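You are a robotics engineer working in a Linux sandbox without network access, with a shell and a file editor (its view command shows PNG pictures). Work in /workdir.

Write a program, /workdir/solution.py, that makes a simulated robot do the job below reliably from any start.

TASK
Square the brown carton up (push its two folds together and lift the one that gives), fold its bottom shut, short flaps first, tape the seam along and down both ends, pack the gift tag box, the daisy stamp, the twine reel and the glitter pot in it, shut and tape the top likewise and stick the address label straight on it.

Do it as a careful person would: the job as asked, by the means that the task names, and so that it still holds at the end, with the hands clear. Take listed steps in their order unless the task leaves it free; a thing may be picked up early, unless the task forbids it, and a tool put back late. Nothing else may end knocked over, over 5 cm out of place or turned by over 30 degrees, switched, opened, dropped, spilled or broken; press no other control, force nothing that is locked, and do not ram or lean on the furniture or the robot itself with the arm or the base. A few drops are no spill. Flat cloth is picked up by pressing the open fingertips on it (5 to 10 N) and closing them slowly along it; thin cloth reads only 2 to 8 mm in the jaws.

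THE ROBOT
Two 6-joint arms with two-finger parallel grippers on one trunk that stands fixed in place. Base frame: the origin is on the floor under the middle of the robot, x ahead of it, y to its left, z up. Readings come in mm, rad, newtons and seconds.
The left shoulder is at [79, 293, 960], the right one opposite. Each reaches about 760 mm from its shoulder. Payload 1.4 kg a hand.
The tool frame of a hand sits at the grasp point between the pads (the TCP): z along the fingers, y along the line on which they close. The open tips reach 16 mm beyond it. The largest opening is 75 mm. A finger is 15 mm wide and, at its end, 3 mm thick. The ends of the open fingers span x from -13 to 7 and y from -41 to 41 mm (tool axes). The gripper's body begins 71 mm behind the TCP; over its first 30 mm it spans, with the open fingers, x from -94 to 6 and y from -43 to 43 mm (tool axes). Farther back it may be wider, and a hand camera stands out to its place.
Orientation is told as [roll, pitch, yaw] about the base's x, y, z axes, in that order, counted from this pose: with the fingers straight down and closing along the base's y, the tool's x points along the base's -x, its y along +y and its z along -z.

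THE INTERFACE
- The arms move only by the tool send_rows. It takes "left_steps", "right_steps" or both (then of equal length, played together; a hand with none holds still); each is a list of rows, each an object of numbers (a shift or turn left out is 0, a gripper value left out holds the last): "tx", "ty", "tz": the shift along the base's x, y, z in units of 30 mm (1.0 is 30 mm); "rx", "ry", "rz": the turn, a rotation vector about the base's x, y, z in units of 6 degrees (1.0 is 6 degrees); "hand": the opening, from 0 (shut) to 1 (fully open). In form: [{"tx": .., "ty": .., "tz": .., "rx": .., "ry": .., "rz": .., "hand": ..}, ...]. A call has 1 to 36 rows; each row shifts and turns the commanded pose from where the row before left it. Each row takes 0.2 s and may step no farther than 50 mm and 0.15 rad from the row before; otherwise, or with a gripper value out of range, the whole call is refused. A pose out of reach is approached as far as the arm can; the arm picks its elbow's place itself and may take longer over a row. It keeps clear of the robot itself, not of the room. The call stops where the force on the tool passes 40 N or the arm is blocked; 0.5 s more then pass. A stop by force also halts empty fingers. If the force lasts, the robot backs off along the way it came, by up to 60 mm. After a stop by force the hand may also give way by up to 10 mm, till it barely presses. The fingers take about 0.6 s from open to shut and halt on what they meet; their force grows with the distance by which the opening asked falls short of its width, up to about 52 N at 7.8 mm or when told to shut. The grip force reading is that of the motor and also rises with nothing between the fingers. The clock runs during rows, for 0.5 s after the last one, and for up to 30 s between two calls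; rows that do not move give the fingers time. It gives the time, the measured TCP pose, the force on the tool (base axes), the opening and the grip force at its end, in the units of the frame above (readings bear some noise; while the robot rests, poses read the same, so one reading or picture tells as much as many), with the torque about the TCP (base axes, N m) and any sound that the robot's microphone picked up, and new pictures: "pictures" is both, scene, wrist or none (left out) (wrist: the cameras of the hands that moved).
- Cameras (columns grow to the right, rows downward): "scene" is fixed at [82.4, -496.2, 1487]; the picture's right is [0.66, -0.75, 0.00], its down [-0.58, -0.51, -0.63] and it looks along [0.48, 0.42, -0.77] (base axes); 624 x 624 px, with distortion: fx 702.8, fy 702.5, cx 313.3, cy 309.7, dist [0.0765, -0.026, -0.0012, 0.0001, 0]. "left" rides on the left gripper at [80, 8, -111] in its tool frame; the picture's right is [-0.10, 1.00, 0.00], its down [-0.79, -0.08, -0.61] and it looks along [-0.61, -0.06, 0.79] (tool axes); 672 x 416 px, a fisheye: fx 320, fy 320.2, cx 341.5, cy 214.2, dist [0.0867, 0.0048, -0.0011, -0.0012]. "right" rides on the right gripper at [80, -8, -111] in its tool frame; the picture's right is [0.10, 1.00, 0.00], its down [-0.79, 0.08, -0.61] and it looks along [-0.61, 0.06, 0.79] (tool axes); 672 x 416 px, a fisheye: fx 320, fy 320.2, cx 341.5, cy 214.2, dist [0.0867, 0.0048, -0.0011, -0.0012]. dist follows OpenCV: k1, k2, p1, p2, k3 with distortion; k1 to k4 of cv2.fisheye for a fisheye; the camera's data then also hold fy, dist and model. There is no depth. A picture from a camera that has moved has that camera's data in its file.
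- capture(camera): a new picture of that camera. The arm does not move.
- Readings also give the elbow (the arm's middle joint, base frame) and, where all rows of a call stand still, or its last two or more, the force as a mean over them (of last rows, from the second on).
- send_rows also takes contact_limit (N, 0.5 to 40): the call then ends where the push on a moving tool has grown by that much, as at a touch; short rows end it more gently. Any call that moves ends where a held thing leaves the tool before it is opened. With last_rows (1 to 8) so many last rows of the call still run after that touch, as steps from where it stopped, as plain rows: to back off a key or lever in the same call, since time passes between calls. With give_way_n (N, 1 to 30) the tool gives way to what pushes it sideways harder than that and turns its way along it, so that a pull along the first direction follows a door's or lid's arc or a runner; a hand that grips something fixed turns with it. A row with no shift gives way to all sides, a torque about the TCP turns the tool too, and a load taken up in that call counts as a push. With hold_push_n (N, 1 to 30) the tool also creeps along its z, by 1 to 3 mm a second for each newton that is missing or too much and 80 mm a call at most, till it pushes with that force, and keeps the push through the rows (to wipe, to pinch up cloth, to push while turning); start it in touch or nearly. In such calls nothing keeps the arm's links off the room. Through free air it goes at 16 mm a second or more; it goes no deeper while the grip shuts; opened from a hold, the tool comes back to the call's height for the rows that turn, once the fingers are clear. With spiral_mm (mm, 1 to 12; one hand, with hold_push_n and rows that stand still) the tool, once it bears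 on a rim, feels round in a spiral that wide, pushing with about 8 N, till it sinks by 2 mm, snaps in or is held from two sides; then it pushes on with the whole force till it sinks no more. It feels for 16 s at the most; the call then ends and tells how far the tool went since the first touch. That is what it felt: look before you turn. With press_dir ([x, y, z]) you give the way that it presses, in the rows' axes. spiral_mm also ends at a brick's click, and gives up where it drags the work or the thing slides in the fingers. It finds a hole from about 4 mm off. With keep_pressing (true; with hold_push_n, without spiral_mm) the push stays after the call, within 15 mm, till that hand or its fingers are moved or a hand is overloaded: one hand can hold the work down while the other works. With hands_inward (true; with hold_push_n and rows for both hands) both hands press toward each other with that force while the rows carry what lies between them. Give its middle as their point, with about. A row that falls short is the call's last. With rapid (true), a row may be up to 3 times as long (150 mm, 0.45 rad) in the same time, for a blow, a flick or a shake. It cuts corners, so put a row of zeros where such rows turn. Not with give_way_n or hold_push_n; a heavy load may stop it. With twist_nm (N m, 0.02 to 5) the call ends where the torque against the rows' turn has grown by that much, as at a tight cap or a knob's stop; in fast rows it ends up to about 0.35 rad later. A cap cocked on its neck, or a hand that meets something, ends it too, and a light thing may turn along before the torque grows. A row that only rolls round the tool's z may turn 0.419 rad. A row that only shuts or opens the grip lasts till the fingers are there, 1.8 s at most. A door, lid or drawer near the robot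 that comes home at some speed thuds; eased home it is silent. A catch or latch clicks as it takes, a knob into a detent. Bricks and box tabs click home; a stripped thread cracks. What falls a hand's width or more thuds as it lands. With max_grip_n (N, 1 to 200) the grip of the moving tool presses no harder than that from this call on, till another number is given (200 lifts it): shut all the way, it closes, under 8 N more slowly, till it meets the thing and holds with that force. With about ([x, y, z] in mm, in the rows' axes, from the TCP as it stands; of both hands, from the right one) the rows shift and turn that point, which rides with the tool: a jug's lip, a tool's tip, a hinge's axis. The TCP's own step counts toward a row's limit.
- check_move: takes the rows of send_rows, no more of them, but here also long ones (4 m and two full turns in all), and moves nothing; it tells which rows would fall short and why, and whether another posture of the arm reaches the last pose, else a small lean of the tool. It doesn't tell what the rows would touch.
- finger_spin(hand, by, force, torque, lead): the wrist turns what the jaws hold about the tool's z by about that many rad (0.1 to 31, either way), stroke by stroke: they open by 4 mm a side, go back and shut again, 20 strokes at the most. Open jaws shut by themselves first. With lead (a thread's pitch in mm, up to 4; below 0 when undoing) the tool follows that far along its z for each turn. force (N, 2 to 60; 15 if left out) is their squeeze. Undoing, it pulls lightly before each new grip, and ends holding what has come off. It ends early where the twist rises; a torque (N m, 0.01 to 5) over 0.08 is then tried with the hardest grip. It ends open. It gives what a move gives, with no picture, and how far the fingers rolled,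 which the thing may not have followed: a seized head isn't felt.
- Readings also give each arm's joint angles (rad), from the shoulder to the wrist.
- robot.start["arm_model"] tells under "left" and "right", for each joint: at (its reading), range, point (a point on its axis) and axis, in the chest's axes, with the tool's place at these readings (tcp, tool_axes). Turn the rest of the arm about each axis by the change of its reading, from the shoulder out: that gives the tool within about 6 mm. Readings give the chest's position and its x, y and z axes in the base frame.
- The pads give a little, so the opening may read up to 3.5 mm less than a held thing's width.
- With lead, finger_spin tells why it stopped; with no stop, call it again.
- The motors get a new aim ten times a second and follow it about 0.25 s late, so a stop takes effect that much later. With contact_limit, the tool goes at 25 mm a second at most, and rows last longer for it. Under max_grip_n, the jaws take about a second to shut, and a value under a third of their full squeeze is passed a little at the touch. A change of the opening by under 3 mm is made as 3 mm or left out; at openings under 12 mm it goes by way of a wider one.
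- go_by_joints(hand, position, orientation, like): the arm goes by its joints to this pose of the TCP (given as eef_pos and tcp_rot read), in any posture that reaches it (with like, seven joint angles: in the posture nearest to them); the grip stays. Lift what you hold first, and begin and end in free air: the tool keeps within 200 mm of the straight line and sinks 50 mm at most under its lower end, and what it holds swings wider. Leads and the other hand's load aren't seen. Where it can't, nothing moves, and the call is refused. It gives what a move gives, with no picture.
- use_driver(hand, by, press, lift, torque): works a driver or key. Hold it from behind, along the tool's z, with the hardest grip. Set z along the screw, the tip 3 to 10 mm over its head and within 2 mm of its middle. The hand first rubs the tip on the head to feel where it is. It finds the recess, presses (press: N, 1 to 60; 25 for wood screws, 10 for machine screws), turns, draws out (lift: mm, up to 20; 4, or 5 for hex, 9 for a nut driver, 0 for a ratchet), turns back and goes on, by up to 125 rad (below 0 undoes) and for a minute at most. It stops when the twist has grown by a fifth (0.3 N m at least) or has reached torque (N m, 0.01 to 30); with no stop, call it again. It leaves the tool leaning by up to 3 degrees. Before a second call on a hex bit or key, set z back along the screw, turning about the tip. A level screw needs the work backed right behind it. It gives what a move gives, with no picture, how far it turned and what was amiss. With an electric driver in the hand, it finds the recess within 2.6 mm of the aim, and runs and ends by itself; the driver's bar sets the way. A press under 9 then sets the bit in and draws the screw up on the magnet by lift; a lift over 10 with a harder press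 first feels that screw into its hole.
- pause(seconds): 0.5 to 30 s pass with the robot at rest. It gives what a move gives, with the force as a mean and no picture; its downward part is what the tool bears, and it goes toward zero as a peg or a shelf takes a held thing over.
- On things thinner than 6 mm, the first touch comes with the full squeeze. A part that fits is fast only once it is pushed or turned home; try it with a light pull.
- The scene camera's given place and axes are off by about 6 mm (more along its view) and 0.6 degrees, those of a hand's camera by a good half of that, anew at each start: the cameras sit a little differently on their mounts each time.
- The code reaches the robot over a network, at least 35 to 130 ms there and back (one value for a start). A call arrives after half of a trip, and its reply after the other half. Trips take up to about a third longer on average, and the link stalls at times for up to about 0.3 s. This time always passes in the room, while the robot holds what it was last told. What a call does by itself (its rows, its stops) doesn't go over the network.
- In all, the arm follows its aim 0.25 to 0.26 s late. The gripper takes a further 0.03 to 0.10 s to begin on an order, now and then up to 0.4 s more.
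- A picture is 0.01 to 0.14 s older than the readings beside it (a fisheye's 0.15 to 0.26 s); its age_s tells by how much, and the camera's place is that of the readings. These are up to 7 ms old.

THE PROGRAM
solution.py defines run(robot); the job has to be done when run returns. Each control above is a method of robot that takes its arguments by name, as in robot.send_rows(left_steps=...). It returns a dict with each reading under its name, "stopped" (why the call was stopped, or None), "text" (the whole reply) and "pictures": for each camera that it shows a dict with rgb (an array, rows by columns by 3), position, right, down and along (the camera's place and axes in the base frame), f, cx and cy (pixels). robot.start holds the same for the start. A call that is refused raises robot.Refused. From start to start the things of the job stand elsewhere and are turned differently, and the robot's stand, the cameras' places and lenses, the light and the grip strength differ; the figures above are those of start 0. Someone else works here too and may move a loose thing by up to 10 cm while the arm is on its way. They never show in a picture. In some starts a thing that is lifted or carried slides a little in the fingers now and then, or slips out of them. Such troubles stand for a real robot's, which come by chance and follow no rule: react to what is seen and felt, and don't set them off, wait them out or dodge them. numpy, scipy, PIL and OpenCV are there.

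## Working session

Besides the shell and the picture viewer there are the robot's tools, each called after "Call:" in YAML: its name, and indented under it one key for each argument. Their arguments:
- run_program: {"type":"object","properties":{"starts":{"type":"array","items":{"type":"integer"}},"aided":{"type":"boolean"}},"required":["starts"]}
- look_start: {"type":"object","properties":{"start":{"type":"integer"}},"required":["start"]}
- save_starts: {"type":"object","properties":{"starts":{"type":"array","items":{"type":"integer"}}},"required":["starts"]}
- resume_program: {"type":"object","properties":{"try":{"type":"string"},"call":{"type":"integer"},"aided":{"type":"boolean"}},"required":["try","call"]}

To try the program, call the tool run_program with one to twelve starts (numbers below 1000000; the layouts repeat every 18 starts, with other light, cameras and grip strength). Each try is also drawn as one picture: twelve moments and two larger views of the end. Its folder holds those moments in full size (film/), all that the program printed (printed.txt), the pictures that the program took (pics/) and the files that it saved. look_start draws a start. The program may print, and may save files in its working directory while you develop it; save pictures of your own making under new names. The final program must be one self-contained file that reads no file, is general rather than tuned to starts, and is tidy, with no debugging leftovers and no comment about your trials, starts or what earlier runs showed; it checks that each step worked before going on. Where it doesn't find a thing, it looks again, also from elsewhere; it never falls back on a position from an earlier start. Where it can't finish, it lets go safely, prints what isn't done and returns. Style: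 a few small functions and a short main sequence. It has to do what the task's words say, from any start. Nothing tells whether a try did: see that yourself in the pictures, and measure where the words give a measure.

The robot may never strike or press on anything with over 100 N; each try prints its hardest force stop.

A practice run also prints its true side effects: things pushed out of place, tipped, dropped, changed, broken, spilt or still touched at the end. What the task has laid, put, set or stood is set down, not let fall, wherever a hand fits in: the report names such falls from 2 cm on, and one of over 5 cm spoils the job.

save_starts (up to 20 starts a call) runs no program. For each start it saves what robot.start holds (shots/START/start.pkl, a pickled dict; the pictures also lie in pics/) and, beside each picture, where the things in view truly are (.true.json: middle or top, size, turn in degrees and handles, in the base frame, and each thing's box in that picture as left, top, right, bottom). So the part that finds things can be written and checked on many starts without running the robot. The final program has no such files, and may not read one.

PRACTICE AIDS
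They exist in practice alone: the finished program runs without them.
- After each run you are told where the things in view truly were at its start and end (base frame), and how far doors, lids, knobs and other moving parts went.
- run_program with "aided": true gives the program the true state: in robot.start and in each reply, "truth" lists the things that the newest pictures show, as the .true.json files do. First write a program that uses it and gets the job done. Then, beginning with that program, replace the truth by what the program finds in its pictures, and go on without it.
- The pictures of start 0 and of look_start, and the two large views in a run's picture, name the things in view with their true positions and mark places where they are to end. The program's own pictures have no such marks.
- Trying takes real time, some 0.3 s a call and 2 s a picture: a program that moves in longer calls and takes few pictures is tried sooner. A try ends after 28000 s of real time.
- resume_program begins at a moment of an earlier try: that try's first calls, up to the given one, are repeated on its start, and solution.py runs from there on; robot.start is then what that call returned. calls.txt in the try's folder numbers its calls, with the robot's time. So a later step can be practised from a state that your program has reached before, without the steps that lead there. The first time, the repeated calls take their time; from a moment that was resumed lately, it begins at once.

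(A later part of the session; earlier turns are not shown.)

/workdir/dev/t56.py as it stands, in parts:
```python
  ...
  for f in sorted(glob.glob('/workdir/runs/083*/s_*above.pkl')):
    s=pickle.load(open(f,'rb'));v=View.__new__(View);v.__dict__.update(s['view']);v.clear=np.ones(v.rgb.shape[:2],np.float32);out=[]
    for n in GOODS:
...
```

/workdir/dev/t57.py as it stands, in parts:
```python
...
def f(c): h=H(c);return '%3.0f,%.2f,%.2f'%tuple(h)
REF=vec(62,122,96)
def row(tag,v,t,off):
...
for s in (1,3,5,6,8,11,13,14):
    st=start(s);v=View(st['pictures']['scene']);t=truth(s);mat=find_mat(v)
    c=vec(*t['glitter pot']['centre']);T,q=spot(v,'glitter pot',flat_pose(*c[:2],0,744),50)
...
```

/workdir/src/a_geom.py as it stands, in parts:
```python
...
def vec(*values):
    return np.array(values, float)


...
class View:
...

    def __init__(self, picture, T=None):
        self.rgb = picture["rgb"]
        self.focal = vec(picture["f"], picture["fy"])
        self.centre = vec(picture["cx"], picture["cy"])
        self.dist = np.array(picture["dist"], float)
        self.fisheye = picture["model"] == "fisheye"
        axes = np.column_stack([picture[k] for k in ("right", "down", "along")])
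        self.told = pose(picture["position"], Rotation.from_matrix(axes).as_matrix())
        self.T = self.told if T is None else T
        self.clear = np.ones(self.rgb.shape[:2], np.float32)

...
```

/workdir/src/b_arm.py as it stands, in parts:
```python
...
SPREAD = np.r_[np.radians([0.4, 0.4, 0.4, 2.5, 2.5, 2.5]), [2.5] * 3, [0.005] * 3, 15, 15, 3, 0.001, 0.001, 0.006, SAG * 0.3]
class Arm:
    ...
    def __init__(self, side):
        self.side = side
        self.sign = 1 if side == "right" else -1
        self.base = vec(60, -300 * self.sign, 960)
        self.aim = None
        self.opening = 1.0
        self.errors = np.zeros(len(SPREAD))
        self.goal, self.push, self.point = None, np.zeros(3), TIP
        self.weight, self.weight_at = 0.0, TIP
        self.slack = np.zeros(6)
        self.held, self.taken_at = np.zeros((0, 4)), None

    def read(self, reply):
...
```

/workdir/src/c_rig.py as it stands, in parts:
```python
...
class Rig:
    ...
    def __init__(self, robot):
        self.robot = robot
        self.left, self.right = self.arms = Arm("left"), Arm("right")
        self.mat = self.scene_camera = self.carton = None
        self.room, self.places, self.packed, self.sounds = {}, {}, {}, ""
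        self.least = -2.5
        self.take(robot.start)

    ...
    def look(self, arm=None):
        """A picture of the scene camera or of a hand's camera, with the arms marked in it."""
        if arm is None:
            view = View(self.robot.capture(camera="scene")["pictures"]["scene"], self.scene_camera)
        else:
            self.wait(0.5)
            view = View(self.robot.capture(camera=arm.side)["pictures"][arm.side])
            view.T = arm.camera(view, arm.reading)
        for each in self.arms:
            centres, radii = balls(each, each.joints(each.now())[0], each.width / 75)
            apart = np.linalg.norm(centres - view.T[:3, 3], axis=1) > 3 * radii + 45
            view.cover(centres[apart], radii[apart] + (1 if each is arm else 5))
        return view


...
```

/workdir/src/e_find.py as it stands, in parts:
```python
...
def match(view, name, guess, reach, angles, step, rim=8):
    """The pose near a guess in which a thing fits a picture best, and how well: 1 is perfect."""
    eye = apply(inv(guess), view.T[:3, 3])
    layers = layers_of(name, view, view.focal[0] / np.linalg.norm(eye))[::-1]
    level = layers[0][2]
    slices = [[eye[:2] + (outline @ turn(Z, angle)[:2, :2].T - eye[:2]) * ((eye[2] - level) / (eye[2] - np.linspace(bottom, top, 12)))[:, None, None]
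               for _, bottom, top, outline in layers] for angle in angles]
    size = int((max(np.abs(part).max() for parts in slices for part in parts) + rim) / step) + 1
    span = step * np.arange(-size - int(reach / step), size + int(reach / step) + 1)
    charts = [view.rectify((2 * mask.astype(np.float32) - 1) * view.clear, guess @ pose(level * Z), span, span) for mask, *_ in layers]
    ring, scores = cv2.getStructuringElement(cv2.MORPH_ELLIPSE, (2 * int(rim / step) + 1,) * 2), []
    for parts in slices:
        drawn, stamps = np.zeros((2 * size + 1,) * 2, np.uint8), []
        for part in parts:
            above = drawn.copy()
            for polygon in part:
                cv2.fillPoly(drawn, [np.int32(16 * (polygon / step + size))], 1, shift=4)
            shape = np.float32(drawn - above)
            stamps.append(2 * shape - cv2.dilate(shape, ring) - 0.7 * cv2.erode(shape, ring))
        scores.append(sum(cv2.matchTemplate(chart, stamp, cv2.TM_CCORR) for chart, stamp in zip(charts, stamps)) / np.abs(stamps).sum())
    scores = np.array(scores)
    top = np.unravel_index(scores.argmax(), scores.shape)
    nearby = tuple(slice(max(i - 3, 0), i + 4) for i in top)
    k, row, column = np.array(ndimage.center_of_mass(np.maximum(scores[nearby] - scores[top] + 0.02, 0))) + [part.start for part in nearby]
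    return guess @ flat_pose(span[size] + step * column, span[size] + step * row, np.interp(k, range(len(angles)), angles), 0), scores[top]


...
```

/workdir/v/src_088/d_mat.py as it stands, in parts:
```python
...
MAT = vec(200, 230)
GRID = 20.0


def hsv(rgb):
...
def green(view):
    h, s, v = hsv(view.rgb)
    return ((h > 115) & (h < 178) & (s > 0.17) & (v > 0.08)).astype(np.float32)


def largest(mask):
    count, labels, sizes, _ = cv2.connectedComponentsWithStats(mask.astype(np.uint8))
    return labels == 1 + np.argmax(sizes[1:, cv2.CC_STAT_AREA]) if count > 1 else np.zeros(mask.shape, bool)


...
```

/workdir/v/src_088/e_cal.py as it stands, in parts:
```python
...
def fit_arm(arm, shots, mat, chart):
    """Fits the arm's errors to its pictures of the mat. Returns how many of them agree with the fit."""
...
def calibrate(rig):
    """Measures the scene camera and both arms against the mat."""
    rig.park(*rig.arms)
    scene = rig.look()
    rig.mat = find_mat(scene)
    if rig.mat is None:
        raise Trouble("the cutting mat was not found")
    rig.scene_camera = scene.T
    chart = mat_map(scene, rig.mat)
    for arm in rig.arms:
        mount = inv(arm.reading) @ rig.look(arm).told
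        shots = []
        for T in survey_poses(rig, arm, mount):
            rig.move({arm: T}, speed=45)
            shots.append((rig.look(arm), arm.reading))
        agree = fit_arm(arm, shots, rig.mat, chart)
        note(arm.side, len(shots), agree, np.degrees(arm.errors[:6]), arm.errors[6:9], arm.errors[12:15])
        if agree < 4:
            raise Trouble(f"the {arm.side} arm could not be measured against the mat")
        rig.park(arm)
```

```bash
cd /workdir/dev; sed -i 's/REF=vec(62,122,96)/REF=vec(83,130,108)/; /^for s in range(18):/,$d' t57.py; python3 t57.py | cut -c1-4,33-
cd /workdir; python3 - <<'E'
s=open('src/e_find.py').read()
s=s.replace('''            shape = np.float32(drawn - above)
            stamps.append(2 * shape - cv2.dilate(shape, ring) - 0.7 * cv2.erode(shape, ring))
        scores.append(sum(cv2.matchTemplate(chart, stamp, cv2.TM_CCORR) for chart, stamp in zip(charts, stamps)) / np.abs(stamps).sum())
''','''            shape = np.float32(drawn - above)
            inner, outer = shape - 0.7 * cv2.erode(shape, ring), cv2.dilate(shape, ring) - shape
            stamps.append((inner / (inner.sum() + 1) - outer / (outer.sum() + 1)) * np.sqrt(inner.sum()))
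        scores.append(sum(cv2.matchTemplate(chart, stamp, cv2.TM_CCORR) for chart, stamp in zip(charts, stamps)) / np.abs(stamps).sum())
''')
open('src/e_find.py','w').write(s)
s=open('src/d_mat.py').read()
s=s.replace('''def largest(mask):
    count, labels, sizes, _ = cv2.connectedComponentsWithStats(mask.astype(np.uint8))
    return labels == 1 + np.argmax(sizes[1:, cv2.CC_STAT_AREA]) if count > 1 else np.zeros(mask.shape, bool)
''','''def balance(views):
    """The gains for red, green and blue that give the mat its usual colour in a camera's pictures."""
    return MAT_COLOUR / np.median(np.concatenate([view.rgb[green(view) > 0] for view in views] + [[MAT_COLOUR]]), axis=0)
''').replace("GRID = 20.0\n","GRID = 20.0\nMAT_COLOUR = vec(83, 130, 108)\n")
open('src/d_mat.py','w').write(s)
s=open('src/a_geom.py').read()
s=s.replace('''    def __init__(self, picture, T=None):
        self.rgb = picture["rgb"]
''','''    def __init__(self, picture, T=None, gains=1):
        self.rgb = np.clip(picture["rgb"] * np.float32(gains), 0, 255).astype(np.uint8)
''')
open('src/a_geom.py','w').write(s)
s=open('src/c_rig.py').read()
s=s.replace('''self.scene_camera)
''','''self.scene_camera, self.gains)
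''').replace('''["pictures"][arm.side])
''','''["pictures"][arm.side], gains=arm.gains)
''').replace("self.least = -2.5","self.least, self.gains = -2.5, 1")
open('src/c_rig.py','w').write(s)
s=open('src/b_arm.py').read()
s=s.replace("        self.errors = np.zeros(len(SPREAD))\n","        self.errors, self.gains = np.zeros(len(SPREAD)), 1\n")
open('src/b_arm.py','w').write(s)
s=open('src/e_cal.py').read()
s=s.replace('''    scene = rig.look()
''','''    rig.gains = balance([rig.look()])
    scene = rig.look()
''').replace('''        agree = fit_arm(''','''        arm.gains = balance([view for view, _ in shots])
        agree = fit_arm(''')
open('src/e_cal.py','w').write(s)
E
cd dev; sed -i "s/v=View(st\['pictures'\]\['scene'\]);t=truth/v=View(st['pictures']['scene']);v=View(st['pictures']['scene'],gains=balance([v]));t=truth/; s/v.clear=np.ones/v.rgb=np.clip(v.rgb*vec(83,130,108)\/vec(72,115,100),0,255).astype(np.uint8);v.clear=np.ones/" t56.py
export OMP_NUM_THREADS=1; (python3 t56.py 0,1,2,3,4,5,6,7,8 > /tmp/a0 &  python3 t56.py 9,10,11,12,13,14,15,16,17 w > /tmp/a3; wait); cat /tmp/a0 /tmp/a3
```

```text
 1 [ 173,0.38,0.65 |  37,0.31,0.92 |  27,0.22,0.28 |  42,0.13,0.61 |   3,0.62,0.39 | 178,0.03,0.24 |  42,0.70,0.57
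 3 [ 175,0.37,0.68 |  38,0.29,0.92 |  27,0.22,0.28 |  41,0.10,0.63 |   2,0.59,0.48 | 162,0.03,0.24 |  41,0.70,0.59
 5 [ 176,0.37,0.58 |  38,0.32,0.65 |  24,0.22,0.21 |  45,0.10,0.65 |   3,0.61,0.37 | 129,0.02,0.18 |  43,0.72,0.45
 6 [ 174,0.36,0.66 |  39,0.28,0.88 |  38,0.26,0.28 |  44,0.09,0.77 |   2,0.59,0.50 | 189,0.06,0.25 |  43,0.70,0.55
 8 [ 175,0.37,0.65 |  38,0.29,0.91 |  32,0.24,0.29 |  48,0.09,0.84 |   3,0.63,0.43 | 125,0.01,0.24 |  42,0.70,0.59
11 [6,0.38,0.64 |  36,0.31,1.00 |  28,0.25,0.28 |  42,0.09,0.91 |   2,0.57,0.52 | 333,0.01,0.23 |  42,0.72,0.60
13 [ 174,0.38,0.66 |  40,0.32,0.62 |  34,0.43,0.30 |  38,0.34,0.57 |   2,0.59,0.35 | 175,0.04,0.21 |  43,0.71,0.52
14 [ 174,0.37,0.52 |  38,0.32,0.85 |  28,0.26,0.24 |  51,0.07,0.71 |   1,0.62,0.43 | 216,0.04,0.22 |  43,0.72,0.57
w  [ 171,0.37,0.47 |  63,0.16,0.15 |  38,0.14,0.17 |  42,0.11,0.92 |   4,0.74,0.22 | 277,0.01,0.29 |  41,0.73,0.52
w  [4,0.43,0.59 |  28,0.02,0.26 |   9,0.06,0.26 |  36,0.08,0.26 |  28,0.06,0.25 | 297,0.01,0.25 |  39,0.72,0.62
w  [ 128,0.01,0.28 |  36,0.39,0.60 |  28,0.67,0.08 |               |               | 173,0.03,0.34 |  40,0.68,0.41
w  [            |  38,0.28,1.16 |  16,0.15,0.34 |               |               |               |  15,0.04,0.31
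w  [  33,0.17,0.15 |               |               |  49,0.09,0.82 |   6,0.69,0.26 | 163,0.03,0.26 |  42,0.71,0.58
w  [               |               |               |  33,0.10,0.86 |   2,0.61,0.66 | 336,0.02,0.26 |  41,0.70,0.61
0 gun ? q0.75 | label -3,-13,0 q0.76 | tray 59,-18,2 q0.17 | flat ? q0.63 | gift -122,-130,-23 q0.25 | daisy 199,-34,0 q0.38 | twine 253,74,0 q0.19 | glitter 122,-11,0 q0.19 t1
1 gun ? q0.77 | label 151,-131,42 q0.37 | tray -1,-16,-1 q0.38 | flat -3,-1,2 q0.60 | gift -4,-2,-6 q0.60 | daisy -5,-9,-9 q0.55 | twine -5,-4,-0 q0.26 | glitter -6,-2,-0 q0.55 t1
2 gun ? q0.77 | label 141,67,2 q0.59 | tray 6,-2,-1 q0.24 | flat 3,6,1 q0.61 | gift -11,-85,-29 q0.23 | daisy 2,0,-11 q0.52 | twine 123,-124,-0 q0.22 | glitter 100,-52,-0 q0.18 t1
3 gun ? q0.67 | label 8,0,1 q0.68 | tray 11,-5,-1 q0.47 | flat 9,0,1 q0.66 | gift 10,3,-5 q0.56 | daisy 9,-3,-6 q0.63 | twine 11,-2,-0 q0.43 | glitter 9,2,-0 q0.60 t1
4 gun ? q0.80 | label 15,-6,-1 q0.75 | tray 17,-10,-1 q0.37 | flat ? q0.56 | gift 16,2,0 q0.41 | daisy 88,-46,-6 q0.35 | twine 75,-175,-0 q0.24 | glitter 16,-3,-0 q0.60 t1
5 gun ? q0.65 | label 1,-3,-1 q0.74 | tray 4,-6,-0 q0.46 | flat -1,3,0 q0.53 | gift -1,3,-0 q0.56 | daisy 3,-4,2 q0.74 | twine 2,-1,-0 q0.54 | glitter -1,-1,-0 q0.51 t1
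6 gun ? q0.74 | label -7,6,-1 q0.54 | tray -5,-4,-0 q0.47 | flat 0,7,1 q0.52 | gift -7,0,-5 q0.52 | daisy -4,7,-6 q0.49 | twine -5,10,-0 q0.49 | glitter -5,11,-0 q0.53 t1
7 gun ? q0.78 | label 11,2,0 q0.68 | tray 14,-16,1 q0.33 | flat ? q0.60 | gift -138,-68,-1 q0.25 | daisy 92,-21,-13 q0.36 | twine -25,-161,0 q0.21 | glitter 12,6,0 q0.52 t1
8 gun ? q0.70 | label -3,-0,-0 q0.54 | tray -3,-6,0 q0.43 | flat 3,0,2 q0.48 | gift -1,-5,2 q0.36 | daisy -4,-2,-8 q0.57 | twine -5,3,0 q0.53 | glitter -3,4,0 q0.49 t1
9 gun ? q0.61 | label -1,1,2 q0.74 | tray 3,-5,-0 q0.35 | flat 1,6,1 q0.62 | gift -2,4,1 q0.40 | daisy 188,-34,-3 q0.34 | twine 108,-139,-0 q0.24 | glitter -0,4,-0 q0.42 t1
10 gun ? q0.79 | label 138,-162,-35 q0.37 | tray -1,-16,0 q0.32 | flat -1,-10,2 q0.52 | gift -5,-18,-7 q0.49 | daisy 75,-33,-12 q0.39 | twine 86,-168,0 q0.23 | glitter -4,-7,0 q0.57 t1
11 gun ? q0.68 | label -6,-9,-1 q0.63 | tray -2,-14,-2 q0.42 | flat -3,-10,-1 q0.58 | gift -4,-3,-6 q0.58 | daisy -6,-12,-5 q0.56 | twine 112,-145,-0 q0.23 | glitter -5,-6,-0 q0.56 t1
12 gun ? q0.77 | label 152,24,5 q0.47 | tray 17,-13,4 q0.15 | flat 20,3,0 q0.50 | gift -177,53,-16 q0.17 | daisy 174,-48,8 q0.26 | twine 94,-165,0 q0.23 | glitter 120,15,0 q0.16 t1
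13 gun ? q0.82 | label -7,-3,2 q0.63 | tray -5,-8,-1 q0.44 | flat -4,-2,0 q0.58 | gift -12,5,1 q0.59 | daisy -7,-5,6 q0.69 | twine -9,-3,-0 q0.47 | glitter -9,0,-0 q0.61 t1
14 gun ? q0.49 | label 7,-6,1 q0.77 | tray 13,-9,-0 q0.51 | flat 6,-5,0 q0.70 | gift 6,-2,-5 q0.67 | daisy 8,-6,-4 q0.72 | twine 7,-4,-0 q0.58 | glitter 5,-3,-0 q0.57 t1
15 gun ? q0.80 | label -1,-2,-0 q0.27 | tray -16,11,9 q0.18 | flat -3,-1,-0 q0.63 | gift -5,-3,-4 q0.24 | daisy -87,-51,4 q0.22 | twine 91,8,0 q0.28 | glitter -89,-56,0 q0.17 t1
16 gun ? q0.67 | label -11,1,-2 q0.67 | tray -12,-9,1 q0.37 | flat -11,0,0 q0.68 | gift -78,-103,-6 q0.24 | daisy -87,-115,4 q0.30 | twine -43,-3,0 q0.32 | glitter -209,-101,0 q0.25 t1
17 gun ? q0.63 | label 126,-123,36 q0.34 | tray -31,16,2 q0.20 | flat 4,8,1 q0.66 | gift -1,5,-3 q0.53 | daisy -75,-86,3 q0.30 | twine -1,9,0 q0.45 | glitter -37,-76,0 q0.14 t1
s_01_above.pkl gift -1,-0,-0 q0.81 | daisy 6,4,88 q0.30 | twine -1,-1,0 q0.52 | glitter -1,-2,-0 q0.67
s_03_above.pkl gift -2,-1,-0 q0.93 | daisy 71,-8,-2 q0.31 | twine 37,-138,0 q0.32 | glitter -2,1,-0 q0.74
s_05_above.pkl gift 95,-130,21 q-0.00 | daisy -1,-2,-1 q0.85 | twine 39,-94,0 q0.28 | glitter -2,-2,-0 q0.53
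s_07_above.pkl gift 27,-42,-15 q0.13 | daisy -1,-1,-2 q0.61 | twine -33,-131,0 q0.29 | glitter -75,-135,0 q0.28
s_09_above.pkl gift -95,-132,8 q-0.00 | twine -1,-0,0 q0.43 | glitter -2,-3,0 q0.57
s_11_above.pkl gift -19,58,-78 q0.10 | twine -2,-1,-0 q0.56 | glitter -2,1,0 q0.72
s_13_above.pkl gift -95,-132,9 q-0.00 | twine 120,-14,-0 q0.15 | glitter -2,-2,0 q0.73
s_15_above.pkl gift -13,60,-78 q0.10 | twine -79,83,-0 q0.00 | glitter -0,-1,-0 q0.53
```

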